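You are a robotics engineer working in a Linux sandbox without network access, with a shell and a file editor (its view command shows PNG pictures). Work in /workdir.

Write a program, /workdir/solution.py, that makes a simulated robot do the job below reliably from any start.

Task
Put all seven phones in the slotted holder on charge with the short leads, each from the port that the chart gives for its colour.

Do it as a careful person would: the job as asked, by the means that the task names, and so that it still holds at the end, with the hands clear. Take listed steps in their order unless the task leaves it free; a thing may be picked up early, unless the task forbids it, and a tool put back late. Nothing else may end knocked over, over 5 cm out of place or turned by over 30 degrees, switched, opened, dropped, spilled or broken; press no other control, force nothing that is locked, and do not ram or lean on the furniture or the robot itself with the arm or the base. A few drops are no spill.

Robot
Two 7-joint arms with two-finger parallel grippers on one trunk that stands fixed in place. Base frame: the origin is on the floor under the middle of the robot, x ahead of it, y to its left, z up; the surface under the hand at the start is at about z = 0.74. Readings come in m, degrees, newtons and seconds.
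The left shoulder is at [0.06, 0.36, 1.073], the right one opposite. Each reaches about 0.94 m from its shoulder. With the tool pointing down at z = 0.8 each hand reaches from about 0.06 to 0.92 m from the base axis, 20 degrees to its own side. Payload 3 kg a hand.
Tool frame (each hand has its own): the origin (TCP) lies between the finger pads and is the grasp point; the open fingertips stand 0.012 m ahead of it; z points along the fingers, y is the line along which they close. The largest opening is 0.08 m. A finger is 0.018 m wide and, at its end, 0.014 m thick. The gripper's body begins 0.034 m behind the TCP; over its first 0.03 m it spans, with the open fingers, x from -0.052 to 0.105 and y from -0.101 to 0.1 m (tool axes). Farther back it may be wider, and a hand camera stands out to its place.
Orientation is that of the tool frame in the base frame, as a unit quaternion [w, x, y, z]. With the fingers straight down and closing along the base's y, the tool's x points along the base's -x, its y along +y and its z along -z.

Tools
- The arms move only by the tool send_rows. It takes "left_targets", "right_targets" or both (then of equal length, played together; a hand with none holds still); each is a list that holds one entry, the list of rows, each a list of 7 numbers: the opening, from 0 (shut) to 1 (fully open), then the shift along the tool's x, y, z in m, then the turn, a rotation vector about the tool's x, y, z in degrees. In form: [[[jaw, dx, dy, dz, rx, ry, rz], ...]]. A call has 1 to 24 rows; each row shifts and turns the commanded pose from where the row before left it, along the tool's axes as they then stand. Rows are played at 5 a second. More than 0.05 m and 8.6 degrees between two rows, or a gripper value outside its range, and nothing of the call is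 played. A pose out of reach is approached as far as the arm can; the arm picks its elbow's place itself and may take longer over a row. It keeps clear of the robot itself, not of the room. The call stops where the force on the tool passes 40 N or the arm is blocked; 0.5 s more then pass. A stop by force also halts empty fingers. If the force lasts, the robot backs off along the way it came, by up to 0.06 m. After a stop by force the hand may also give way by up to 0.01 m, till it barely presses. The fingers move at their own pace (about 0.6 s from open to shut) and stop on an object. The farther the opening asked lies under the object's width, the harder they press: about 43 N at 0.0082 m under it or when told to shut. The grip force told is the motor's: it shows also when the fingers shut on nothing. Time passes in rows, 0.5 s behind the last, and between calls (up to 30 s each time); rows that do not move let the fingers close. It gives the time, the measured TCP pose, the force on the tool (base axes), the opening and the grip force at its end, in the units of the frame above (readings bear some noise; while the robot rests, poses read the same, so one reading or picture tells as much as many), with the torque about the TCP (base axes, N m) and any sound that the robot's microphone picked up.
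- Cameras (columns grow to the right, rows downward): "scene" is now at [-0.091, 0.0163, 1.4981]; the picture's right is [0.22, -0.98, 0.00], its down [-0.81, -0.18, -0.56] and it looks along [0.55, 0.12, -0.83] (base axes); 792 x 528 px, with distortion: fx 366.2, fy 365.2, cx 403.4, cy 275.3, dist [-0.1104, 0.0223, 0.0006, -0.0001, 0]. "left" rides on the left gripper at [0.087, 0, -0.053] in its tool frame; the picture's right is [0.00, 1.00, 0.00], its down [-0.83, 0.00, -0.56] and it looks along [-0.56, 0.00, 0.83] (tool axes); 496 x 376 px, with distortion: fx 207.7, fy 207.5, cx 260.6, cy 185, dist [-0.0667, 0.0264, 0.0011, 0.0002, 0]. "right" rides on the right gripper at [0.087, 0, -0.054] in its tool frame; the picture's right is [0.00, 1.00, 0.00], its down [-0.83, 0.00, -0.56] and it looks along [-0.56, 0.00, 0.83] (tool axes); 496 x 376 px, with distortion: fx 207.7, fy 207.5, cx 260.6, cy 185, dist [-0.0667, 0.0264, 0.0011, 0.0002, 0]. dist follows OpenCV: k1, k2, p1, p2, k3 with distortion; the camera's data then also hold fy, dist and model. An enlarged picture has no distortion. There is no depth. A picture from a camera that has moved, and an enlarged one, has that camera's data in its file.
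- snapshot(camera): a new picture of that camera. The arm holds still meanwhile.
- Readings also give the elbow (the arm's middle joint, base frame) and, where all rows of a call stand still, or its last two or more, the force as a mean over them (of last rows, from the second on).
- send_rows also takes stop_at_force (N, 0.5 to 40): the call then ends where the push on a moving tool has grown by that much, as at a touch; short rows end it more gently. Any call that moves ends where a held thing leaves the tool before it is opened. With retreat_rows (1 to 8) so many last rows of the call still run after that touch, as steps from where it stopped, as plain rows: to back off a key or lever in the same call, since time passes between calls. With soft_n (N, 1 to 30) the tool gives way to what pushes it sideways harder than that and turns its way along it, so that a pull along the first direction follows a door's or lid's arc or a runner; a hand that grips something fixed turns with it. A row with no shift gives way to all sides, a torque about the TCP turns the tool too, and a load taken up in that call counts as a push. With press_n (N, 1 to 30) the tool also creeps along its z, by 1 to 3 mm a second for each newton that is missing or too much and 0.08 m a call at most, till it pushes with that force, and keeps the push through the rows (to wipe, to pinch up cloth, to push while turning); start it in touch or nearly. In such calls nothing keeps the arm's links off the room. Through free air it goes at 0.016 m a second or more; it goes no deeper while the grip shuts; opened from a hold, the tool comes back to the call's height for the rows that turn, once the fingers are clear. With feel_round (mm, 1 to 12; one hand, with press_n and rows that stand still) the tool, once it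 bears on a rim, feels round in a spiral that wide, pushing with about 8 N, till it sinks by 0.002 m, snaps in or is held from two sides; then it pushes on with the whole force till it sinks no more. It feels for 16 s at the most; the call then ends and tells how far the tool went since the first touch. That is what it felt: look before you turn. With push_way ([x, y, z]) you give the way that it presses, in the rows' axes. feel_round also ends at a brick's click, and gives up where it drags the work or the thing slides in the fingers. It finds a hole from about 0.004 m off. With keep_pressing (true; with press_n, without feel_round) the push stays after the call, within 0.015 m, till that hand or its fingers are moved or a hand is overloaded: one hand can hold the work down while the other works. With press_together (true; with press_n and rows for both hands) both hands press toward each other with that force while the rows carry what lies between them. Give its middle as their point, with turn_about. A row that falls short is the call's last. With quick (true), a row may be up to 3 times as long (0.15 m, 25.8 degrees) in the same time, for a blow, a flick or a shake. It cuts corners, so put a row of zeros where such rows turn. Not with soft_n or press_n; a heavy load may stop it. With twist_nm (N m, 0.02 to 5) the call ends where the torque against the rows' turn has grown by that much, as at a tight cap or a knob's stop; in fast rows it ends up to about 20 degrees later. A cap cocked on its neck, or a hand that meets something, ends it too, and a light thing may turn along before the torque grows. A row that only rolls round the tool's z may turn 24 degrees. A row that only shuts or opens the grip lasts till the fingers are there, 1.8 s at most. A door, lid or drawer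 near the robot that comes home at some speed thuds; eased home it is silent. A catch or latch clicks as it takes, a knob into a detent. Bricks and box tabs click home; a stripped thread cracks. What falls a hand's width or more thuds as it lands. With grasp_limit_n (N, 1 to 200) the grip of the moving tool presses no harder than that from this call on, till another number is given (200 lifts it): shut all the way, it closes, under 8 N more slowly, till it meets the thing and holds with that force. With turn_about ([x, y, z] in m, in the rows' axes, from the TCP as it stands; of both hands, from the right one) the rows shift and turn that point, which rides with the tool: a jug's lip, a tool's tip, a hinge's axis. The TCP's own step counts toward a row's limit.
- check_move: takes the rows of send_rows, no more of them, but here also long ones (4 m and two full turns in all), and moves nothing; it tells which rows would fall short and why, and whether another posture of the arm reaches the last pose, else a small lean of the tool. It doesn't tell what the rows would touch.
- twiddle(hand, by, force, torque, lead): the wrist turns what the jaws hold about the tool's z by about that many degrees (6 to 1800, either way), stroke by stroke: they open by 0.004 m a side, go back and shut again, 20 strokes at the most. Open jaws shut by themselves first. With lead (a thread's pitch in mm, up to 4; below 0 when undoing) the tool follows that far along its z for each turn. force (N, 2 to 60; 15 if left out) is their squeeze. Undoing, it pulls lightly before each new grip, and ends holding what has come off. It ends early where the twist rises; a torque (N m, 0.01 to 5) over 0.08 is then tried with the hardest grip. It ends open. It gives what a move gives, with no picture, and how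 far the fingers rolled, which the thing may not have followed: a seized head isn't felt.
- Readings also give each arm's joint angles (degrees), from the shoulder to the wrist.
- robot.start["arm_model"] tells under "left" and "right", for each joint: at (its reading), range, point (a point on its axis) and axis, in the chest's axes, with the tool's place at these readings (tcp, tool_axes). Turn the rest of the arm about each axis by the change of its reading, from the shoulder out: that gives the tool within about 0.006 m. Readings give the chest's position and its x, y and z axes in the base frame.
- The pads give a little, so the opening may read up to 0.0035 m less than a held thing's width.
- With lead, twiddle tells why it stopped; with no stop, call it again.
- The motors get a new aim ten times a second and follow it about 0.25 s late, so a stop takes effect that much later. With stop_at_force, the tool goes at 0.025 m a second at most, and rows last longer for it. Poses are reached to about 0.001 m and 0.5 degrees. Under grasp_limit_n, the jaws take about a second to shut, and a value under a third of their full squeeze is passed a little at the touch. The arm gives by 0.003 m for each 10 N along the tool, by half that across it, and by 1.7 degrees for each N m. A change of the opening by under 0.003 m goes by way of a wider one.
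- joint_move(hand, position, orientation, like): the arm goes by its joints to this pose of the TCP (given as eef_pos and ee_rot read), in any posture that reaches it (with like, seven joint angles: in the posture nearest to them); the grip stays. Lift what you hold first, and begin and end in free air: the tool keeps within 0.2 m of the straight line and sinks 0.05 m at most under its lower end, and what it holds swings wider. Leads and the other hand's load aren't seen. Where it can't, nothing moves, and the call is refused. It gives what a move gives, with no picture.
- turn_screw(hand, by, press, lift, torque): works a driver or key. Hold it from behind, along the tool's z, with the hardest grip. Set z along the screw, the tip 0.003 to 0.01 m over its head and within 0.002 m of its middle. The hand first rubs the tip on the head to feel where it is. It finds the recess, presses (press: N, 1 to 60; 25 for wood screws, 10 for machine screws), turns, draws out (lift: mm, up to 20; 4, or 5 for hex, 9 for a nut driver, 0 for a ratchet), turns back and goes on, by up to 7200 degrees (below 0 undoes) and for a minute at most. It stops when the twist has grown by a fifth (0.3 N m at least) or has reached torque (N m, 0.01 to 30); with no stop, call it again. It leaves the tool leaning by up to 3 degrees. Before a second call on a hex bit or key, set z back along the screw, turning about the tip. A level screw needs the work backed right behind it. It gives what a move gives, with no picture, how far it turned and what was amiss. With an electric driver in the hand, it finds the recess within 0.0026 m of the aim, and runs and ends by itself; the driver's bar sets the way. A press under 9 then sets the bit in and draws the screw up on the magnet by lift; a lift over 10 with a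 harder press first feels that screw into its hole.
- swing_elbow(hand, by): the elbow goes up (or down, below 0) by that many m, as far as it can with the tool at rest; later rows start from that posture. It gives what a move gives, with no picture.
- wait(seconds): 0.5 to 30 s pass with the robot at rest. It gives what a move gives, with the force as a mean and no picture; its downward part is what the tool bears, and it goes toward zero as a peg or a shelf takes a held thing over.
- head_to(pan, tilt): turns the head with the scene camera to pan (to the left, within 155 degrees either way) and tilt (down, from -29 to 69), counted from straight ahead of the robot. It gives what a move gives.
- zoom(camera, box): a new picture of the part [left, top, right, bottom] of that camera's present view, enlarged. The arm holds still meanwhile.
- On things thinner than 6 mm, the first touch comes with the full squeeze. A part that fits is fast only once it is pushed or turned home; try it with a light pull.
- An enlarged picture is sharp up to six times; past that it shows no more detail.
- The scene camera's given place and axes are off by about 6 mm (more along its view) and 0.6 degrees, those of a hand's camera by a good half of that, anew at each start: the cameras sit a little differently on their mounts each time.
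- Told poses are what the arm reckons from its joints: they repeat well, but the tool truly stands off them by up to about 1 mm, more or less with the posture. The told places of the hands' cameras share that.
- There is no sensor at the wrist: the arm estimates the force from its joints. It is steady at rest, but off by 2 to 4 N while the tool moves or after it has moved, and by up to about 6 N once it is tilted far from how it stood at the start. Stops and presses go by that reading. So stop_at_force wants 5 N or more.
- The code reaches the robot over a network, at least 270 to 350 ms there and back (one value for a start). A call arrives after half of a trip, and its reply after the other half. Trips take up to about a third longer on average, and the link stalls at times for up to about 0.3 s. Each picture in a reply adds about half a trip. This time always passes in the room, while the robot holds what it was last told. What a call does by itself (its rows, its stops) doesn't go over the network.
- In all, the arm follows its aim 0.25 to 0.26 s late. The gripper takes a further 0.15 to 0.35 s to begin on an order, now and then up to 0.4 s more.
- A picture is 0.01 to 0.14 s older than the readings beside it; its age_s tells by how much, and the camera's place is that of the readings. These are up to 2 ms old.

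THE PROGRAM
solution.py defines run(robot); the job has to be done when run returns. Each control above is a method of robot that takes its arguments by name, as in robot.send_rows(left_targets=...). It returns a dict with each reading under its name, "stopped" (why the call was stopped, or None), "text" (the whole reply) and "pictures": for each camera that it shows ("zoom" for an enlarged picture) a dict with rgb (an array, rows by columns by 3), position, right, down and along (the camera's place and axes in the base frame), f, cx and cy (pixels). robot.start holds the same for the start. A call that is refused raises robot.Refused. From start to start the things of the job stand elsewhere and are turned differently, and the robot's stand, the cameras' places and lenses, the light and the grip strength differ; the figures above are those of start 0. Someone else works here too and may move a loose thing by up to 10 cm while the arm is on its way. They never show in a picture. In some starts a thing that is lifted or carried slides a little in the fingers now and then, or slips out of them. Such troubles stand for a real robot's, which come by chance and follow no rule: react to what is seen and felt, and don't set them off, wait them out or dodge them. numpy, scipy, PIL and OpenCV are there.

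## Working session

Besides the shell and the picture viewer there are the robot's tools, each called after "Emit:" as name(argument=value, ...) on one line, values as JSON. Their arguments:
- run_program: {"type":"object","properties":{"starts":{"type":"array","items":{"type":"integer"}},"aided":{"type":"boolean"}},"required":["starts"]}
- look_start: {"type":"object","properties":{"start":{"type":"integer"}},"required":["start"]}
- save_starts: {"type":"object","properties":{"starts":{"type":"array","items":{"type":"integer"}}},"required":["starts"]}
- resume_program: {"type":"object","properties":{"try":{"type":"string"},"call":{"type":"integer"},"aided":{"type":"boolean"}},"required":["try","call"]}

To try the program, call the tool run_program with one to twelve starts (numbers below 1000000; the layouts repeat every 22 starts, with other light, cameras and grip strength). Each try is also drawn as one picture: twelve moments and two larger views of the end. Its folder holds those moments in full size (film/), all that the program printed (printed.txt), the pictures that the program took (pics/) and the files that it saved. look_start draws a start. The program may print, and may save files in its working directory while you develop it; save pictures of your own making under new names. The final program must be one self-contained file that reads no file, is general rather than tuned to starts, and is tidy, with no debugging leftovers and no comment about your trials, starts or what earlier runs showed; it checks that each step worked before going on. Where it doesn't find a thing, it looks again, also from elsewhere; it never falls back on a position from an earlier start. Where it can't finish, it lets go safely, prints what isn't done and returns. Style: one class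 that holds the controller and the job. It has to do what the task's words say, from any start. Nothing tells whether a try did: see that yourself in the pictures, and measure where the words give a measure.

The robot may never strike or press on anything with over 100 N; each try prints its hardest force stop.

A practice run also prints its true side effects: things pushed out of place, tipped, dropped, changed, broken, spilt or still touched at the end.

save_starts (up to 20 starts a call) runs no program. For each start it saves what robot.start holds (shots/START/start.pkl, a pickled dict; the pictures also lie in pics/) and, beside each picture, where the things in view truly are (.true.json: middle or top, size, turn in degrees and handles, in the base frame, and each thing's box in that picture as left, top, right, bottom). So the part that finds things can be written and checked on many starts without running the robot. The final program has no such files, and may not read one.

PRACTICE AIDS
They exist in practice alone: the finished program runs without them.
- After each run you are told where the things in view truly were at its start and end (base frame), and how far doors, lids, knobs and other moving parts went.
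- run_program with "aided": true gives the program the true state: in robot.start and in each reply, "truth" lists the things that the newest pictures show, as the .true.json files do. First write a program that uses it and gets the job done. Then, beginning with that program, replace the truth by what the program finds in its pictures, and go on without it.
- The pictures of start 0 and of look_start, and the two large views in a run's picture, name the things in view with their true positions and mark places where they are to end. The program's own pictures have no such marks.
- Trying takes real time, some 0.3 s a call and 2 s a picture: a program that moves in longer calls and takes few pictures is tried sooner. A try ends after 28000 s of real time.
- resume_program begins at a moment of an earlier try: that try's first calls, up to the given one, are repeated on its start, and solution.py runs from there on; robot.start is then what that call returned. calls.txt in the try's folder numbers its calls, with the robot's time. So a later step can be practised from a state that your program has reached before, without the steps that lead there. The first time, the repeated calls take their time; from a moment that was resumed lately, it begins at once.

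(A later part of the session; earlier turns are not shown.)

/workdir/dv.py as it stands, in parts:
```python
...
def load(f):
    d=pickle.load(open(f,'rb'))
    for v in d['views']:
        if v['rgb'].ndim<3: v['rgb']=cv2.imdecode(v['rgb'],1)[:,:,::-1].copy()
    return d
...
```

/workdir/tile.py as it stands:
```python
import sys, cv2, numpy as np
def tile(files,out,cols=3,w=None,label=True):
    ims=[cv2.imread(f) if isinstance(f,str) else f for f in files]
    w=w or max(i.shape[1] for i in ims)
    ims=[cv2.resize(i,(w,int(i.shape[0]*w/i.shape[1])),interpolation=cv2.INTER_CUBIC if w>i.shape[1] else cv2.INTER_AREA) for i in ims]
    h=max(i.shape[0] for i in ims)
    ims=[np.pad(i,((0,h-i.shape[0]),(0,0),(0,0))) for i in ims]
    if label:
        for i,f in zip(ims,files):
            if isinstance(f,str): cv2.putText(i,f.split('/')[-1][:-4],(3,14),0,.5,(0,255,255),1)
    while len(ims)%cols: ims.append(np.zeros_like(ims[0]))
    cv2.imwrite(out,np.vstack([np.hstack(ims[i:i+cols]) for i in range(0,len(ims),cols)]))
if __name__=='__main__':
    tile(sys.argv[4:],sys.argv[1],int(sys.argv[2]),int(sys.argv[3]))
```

View /workdir/viz/end_sock.png

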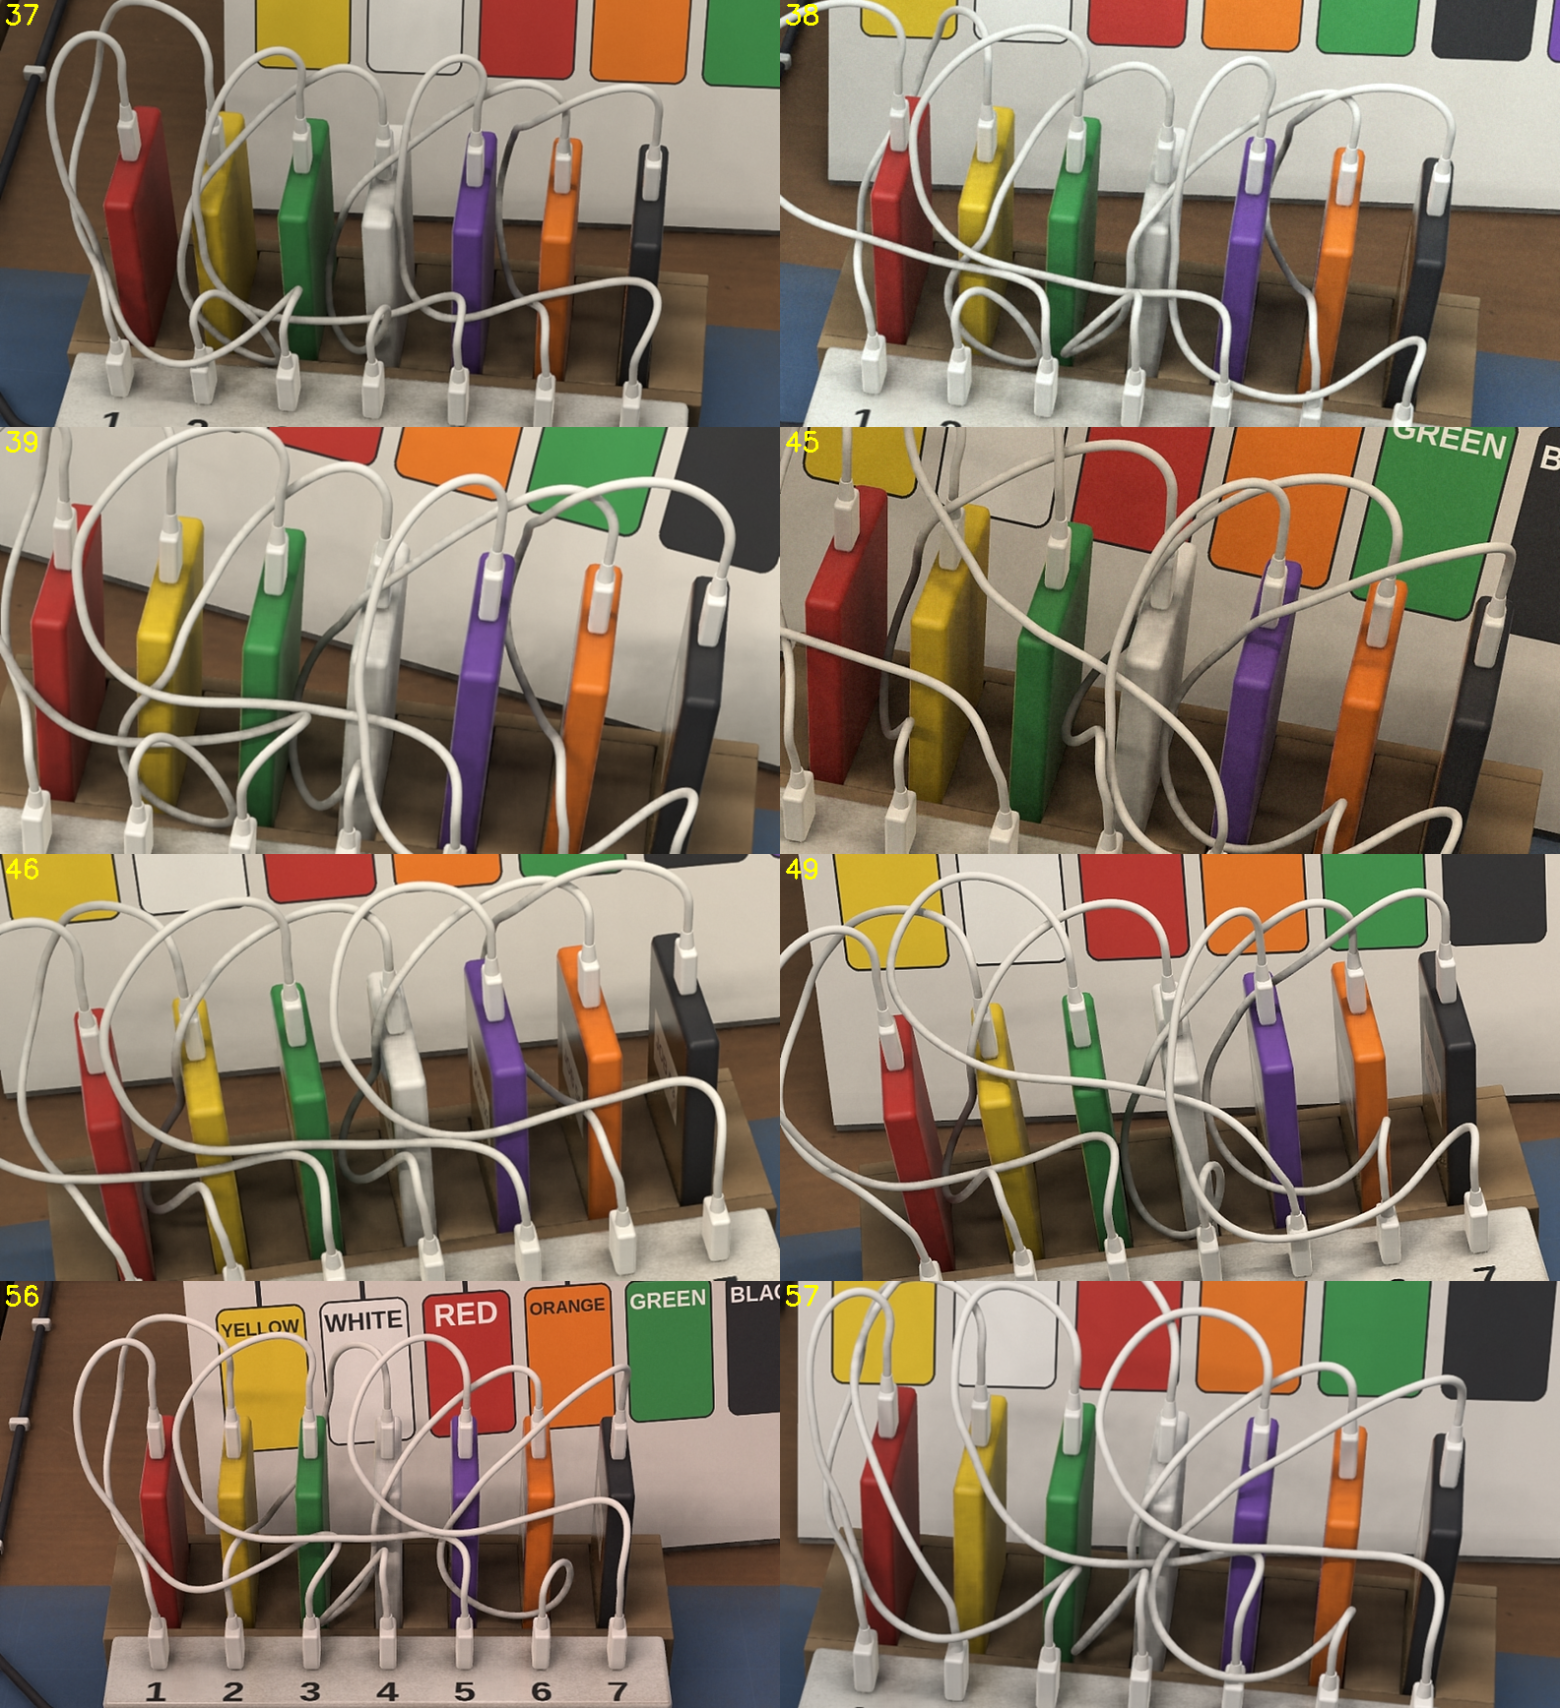

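View /workdir/viz/end_port.png

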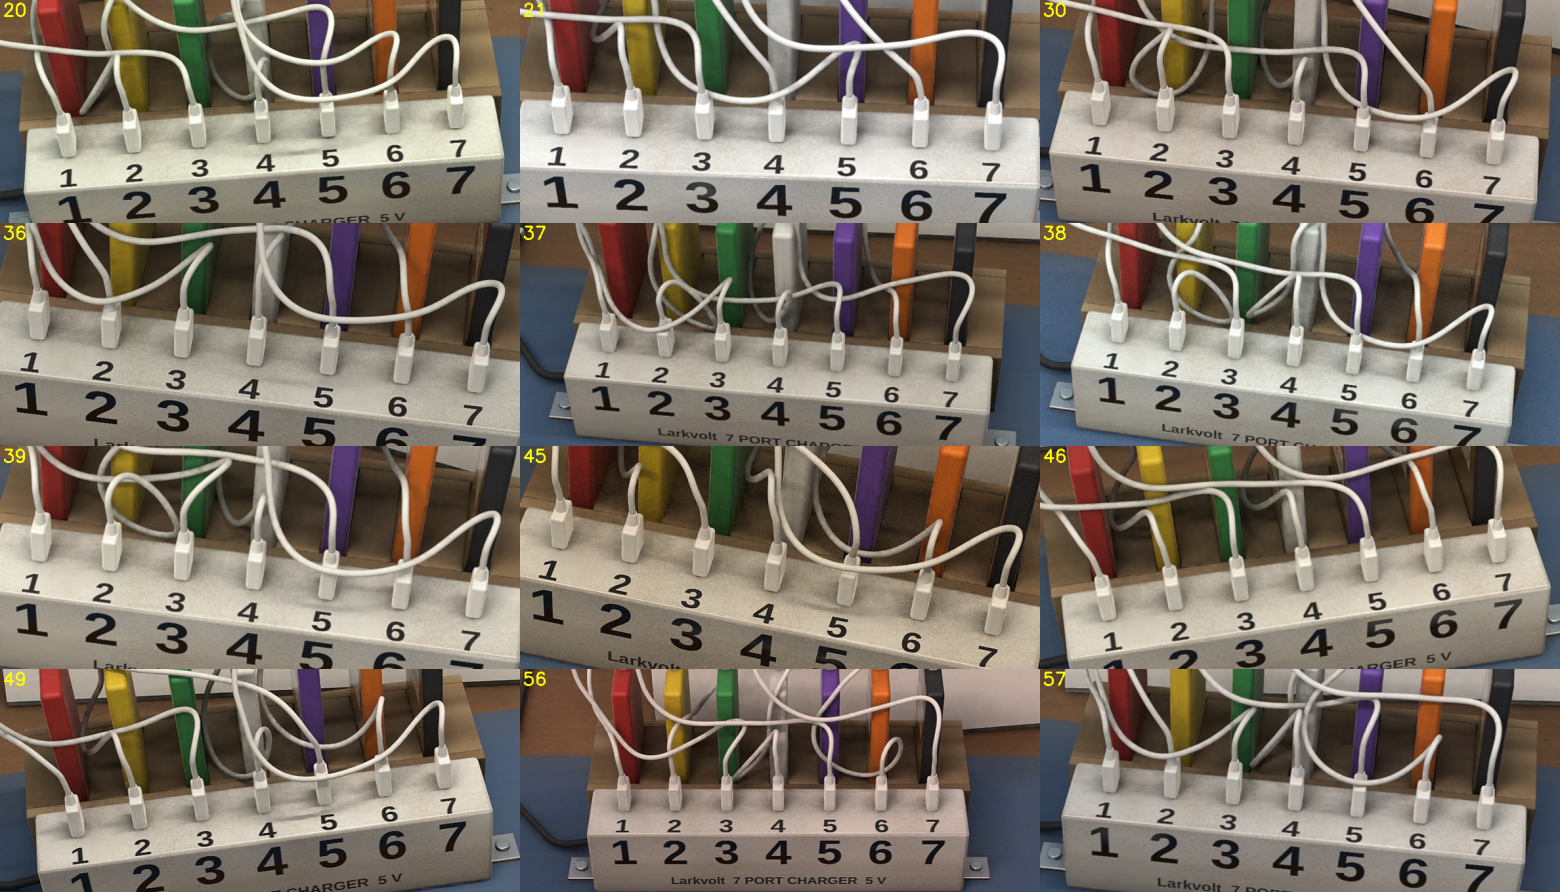

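```bash
cd /workdir && cat > t59.py <<'E'
import glob,json,cv2,re
from tile import tile
ims=[]
for s in (30,45,49):
    f=sorted(glob.glob('runs/029_start%d/pics/*_zoom.png'%s),key=lambda p:int(re.findall(r'(\d+)_zoom',p)[0]))
    kinds=''.join('S' if json.load(open(p[:-4]+'.json'))['position'][2]>1.45 and json.load(open(p[:-4]+'.json'))['position'][0]<0.1 else 'h' for p in f)
    for m in re.finditer('(?=SShSS)',kinds):
        i=m.start(); print(s,[p.split('/')[-1] for p in f[i:i+5]])
        side=1 if s==45 else 0
        for p in (f[i+side],f[i+2],f[i+3+side]):
            im=cv2.imread(p); im=cv2.resize(im,(520,347)); cv2.putText(im,'%d %s'%(s,p.split('/')[-1]),(4,18),0,.6,(0,255,255),2); ims.append(im)
tile(ims,'viz/a.png',3,520)
E
python3 t59.py; python3 -m py_compile solution.py; grep -nE "DBG|pickle|open\(|truth|start [0-9]|TODO" solution.py; grep -n "#" solution.py
```

```text
30 ['394_zoom.png', '395_zoom.png', '398_zoom.png', '403_zoom.png', '404_zoom.png']
45 ['403_zoom.png', '404_zoom.png', '408_zoom.png', '414_zoom.png', '415_zoom.png']
49 ['414_zoom.png', '415_zoom.png', '419_zoom.png', '424_zoom.png', '425_zoom.png']
603:    # Arm kinematics
694:    # Motion
827:    # Pictures
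864:    # The station
1091:    # Picking a lead from the mat
1283:    # Taking a plug that hangs
1451:    # Plugging in
1596:    # The job
```

View /workdir/viz/a.png

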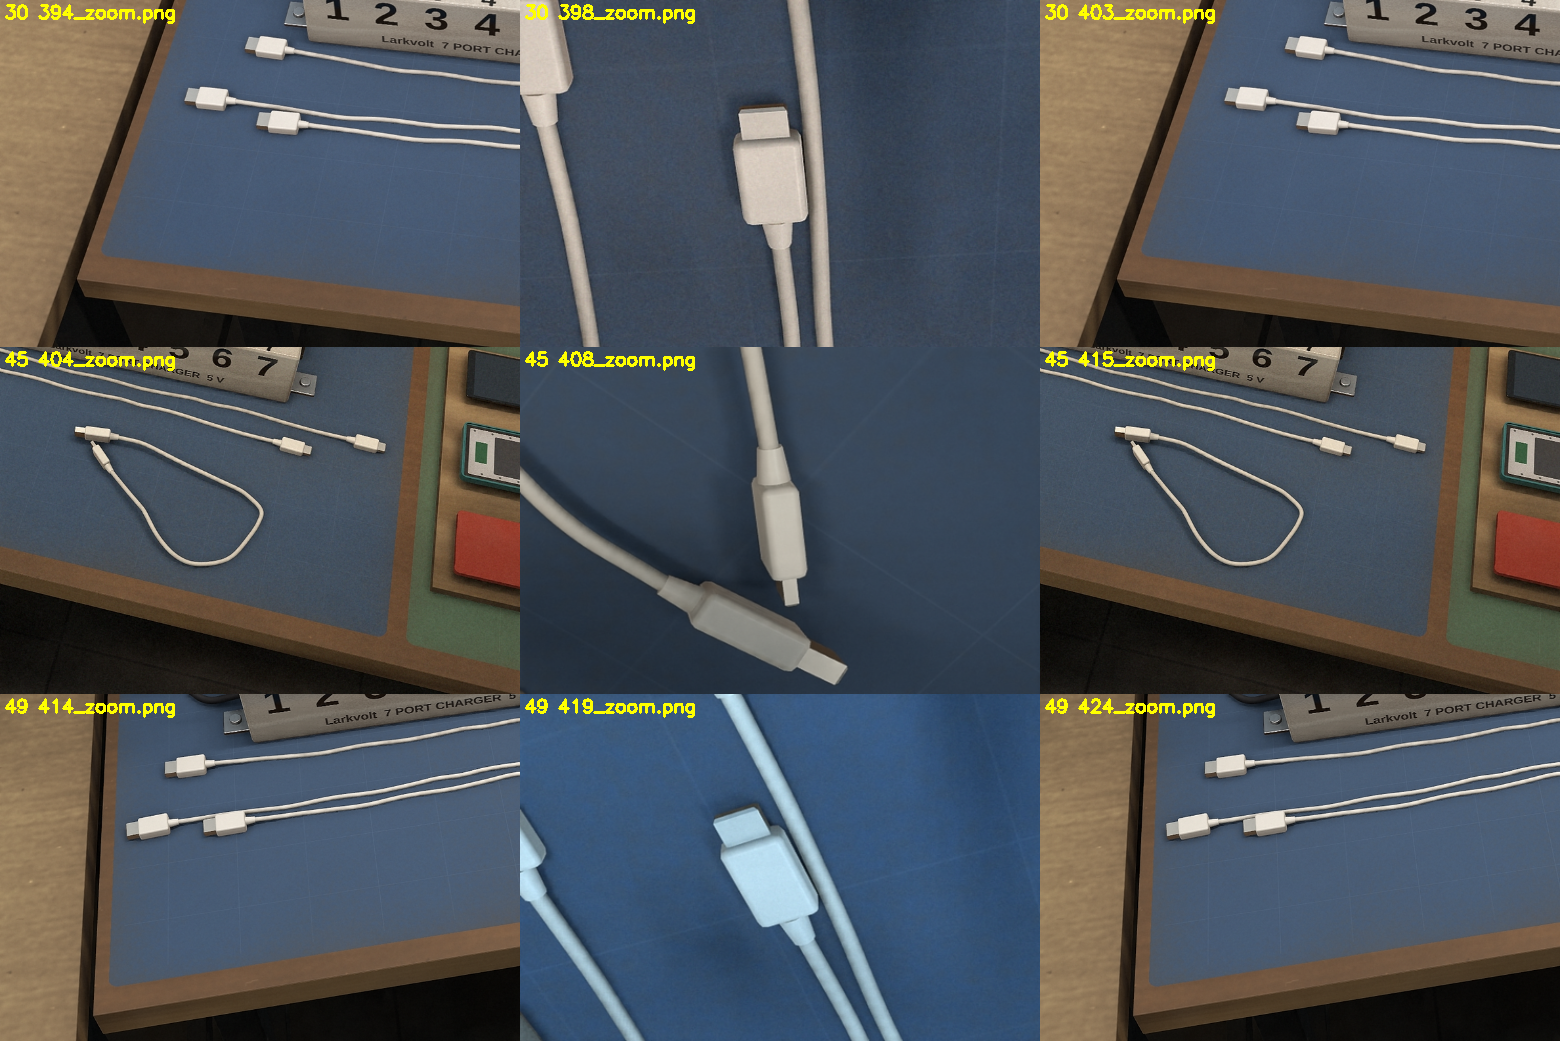

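```bash
cd /workdir && cat > t60.py <<'E'
import glob,json,cv2,re,numpy as np
from tile import tile
def pics(s):
    f=sorted(glob.glob('runs/029_start%d/pics/*_zoom.png'%s),key=lambda p:int(re.findall(r'(\d+)_zoom',p)[0]))
    J=[json.load(open(p[:-4]+'.json')) for p in f]
    kinds=''.join('S' if j['position'][2]>1.45 and j['position'][0]<0.1 else 'h' for j in J)
    return f,J,kinds
rows=[]
for s in [20,21,30,36,37,38,39,45,46,49,56,57]:
    f,J,kinds=pics(s); first=kinds.index('SSSh')+1; key=lambda j:(round(j['f']),round(j['cx']),round(j['cy']),*np.round(j['along'],3))
    idx=[i for i in range(len(f)-1) if kinds[i]=='S' and key(J[i])==key(J[first])]
    print(s,len(idx))
    row=[]
    for i in idx[:8]:
        a,b=cv2.imread(f[i]),cv2.imread(f[i+1]); im=np.hstack([a[:,120:],b[:,170:680]]); im=cv2.resize(im,(240,128),interpolation=cv2.INTER_AREA)
        cv2.putText(im,'%d/%s'%(s,f[i].split('/')[-1][:3]),(2,12),0,.4,(0,255,255),1); row.append(im)
    row+=[np.zeros((128,240,3),np.uint8)]*(8-len(row)); rows.append(np.hstack(row))
cv2.imwrite('viz/a.png',np.vstack(rows))
E
python3 t60.py
```

```text
20 7
21 7
30 8
36 7
37 7
38 7
39 7
45 8
46 7
49 8
56 7
57 7
```

View /workdir/viz/a.png

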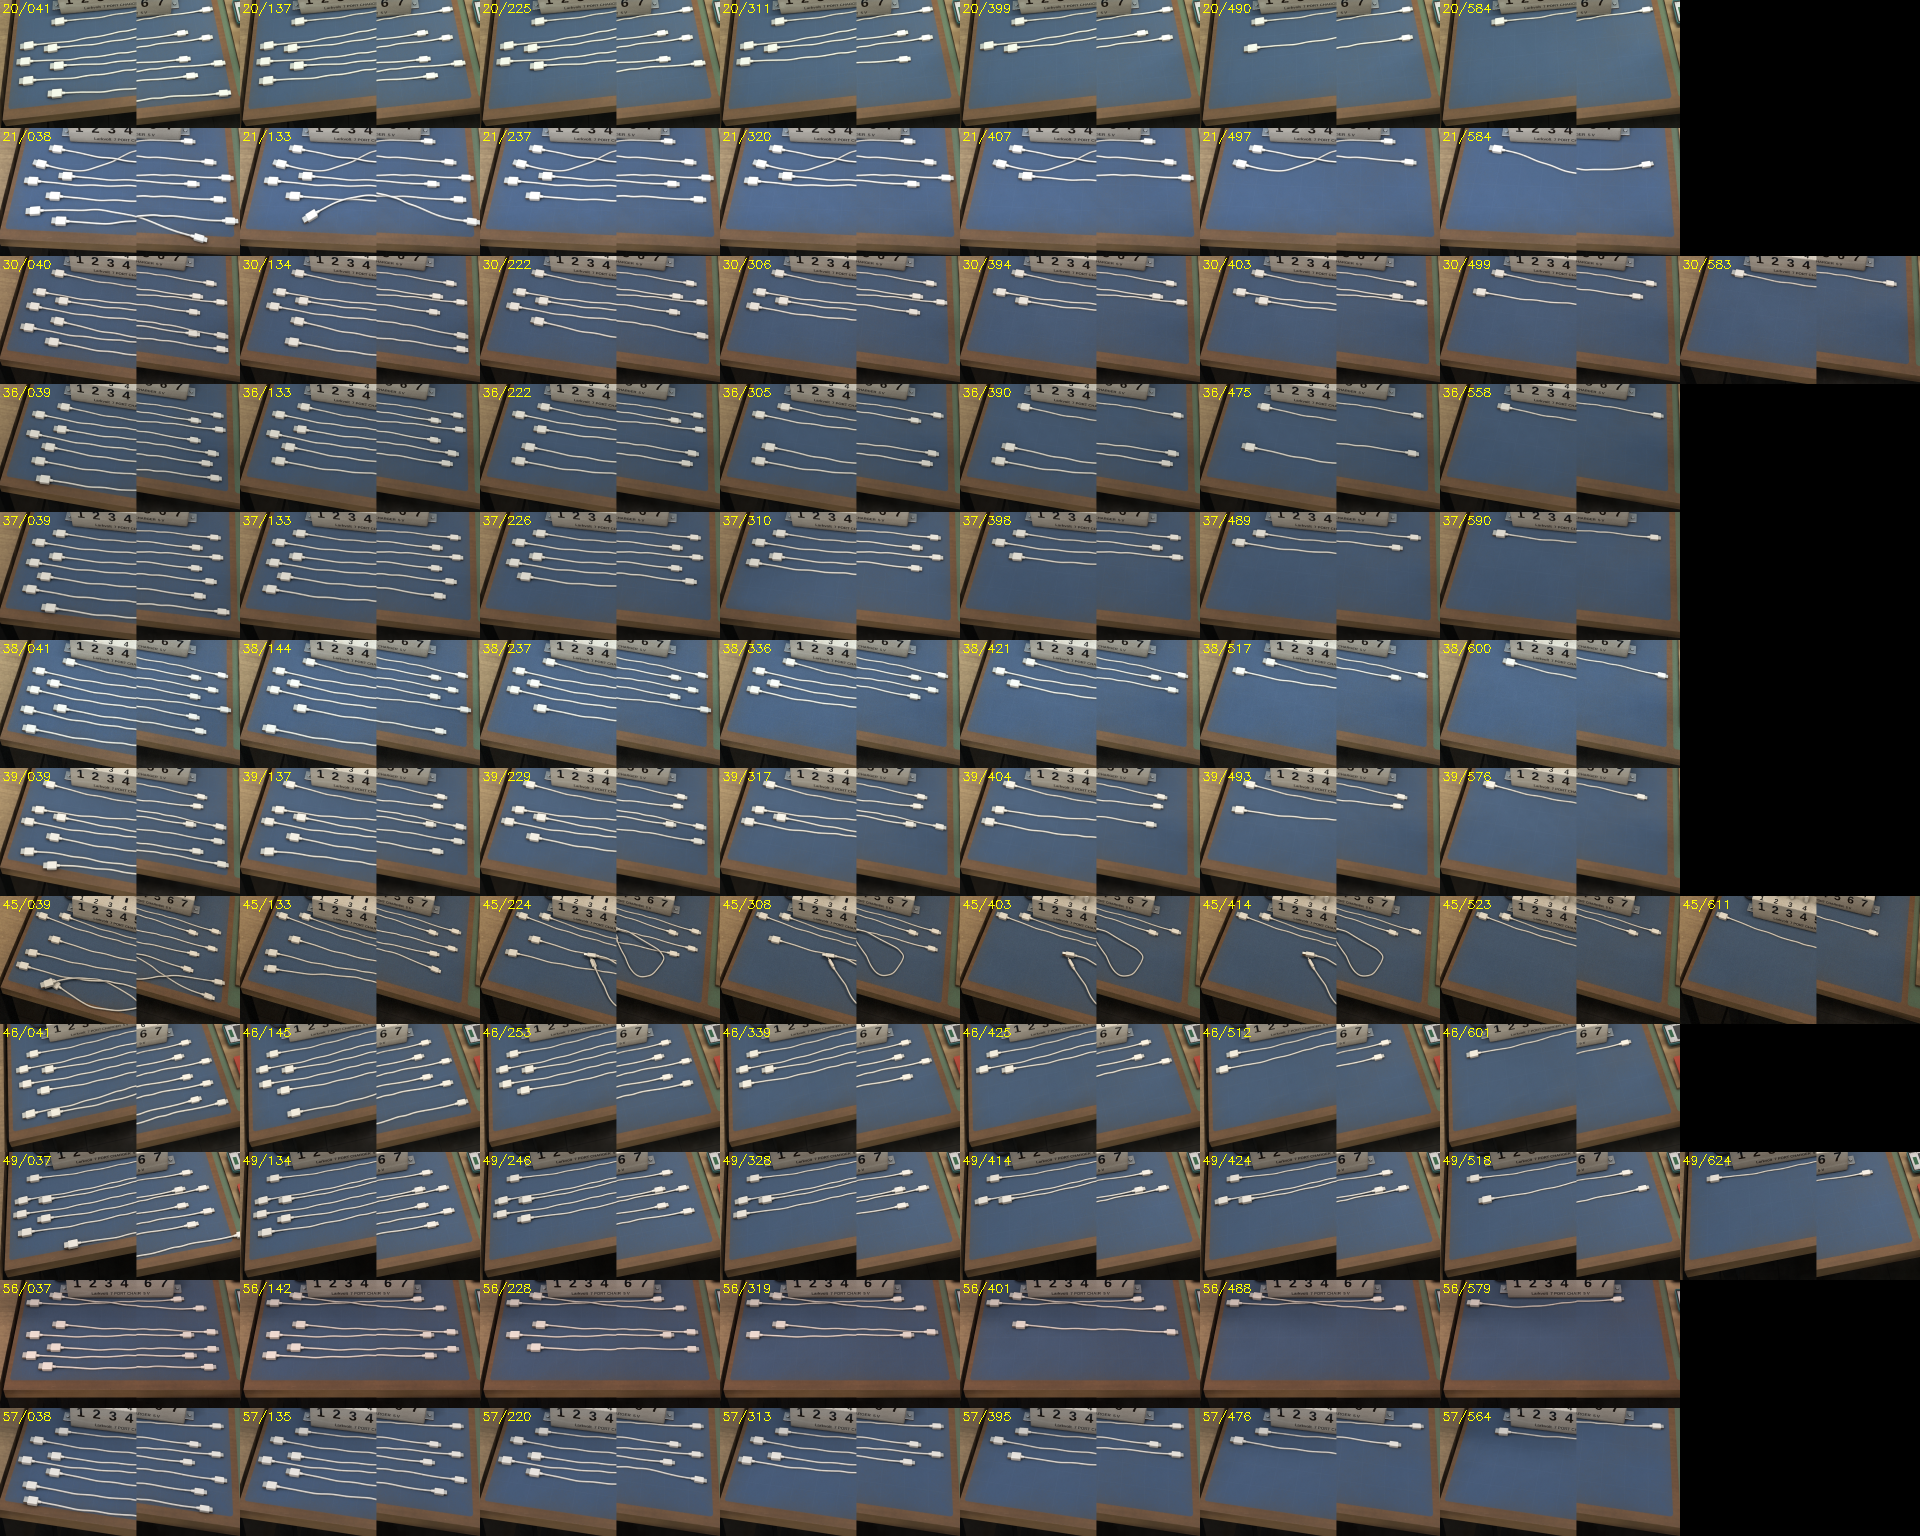

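```bash
cd /workdir && cat > t61.py <<'E'
import glob,json,cv2,re,numpy as np
from tile import tile
f=sorted(glob.glob('runs/029_start45/pics/*_zoom.png'),key=lambda p:int(re.findall(r'(\d+)_zoom',p)[0]))
ims=[]
for p in f:
    n=int(p.split('/')[-1][:3]); j=json.load(open(p[:-4]+'.json'))
    if 39<=n<=226 and (j['position'][2]>1.45 and j['position'][0]<0.1 or n in range(100,131)):
        im=cv2.resize(cv2.imread(p),(312,208),interpolation=cv2.INTER_AREA); cv2.putText(im,str(n),(2,14),0,.5,(0,255,255),1); ims.append(im)
for p in sorted(glob.glob('runs/029_start45/film/*'))[2:7]:
    im=cv2.resize(cv2.imread(p),(312,208),interpolation=cv2.INTER_AREA); cv2.putText(im,p.split('/')[-1],(2,14),0,.5,(0,255,255),1); ims.append(im)
print(len(ims)); tile(ims,'viz/a.png',5,312)
E
python3 t61.py
```

```text
26
```

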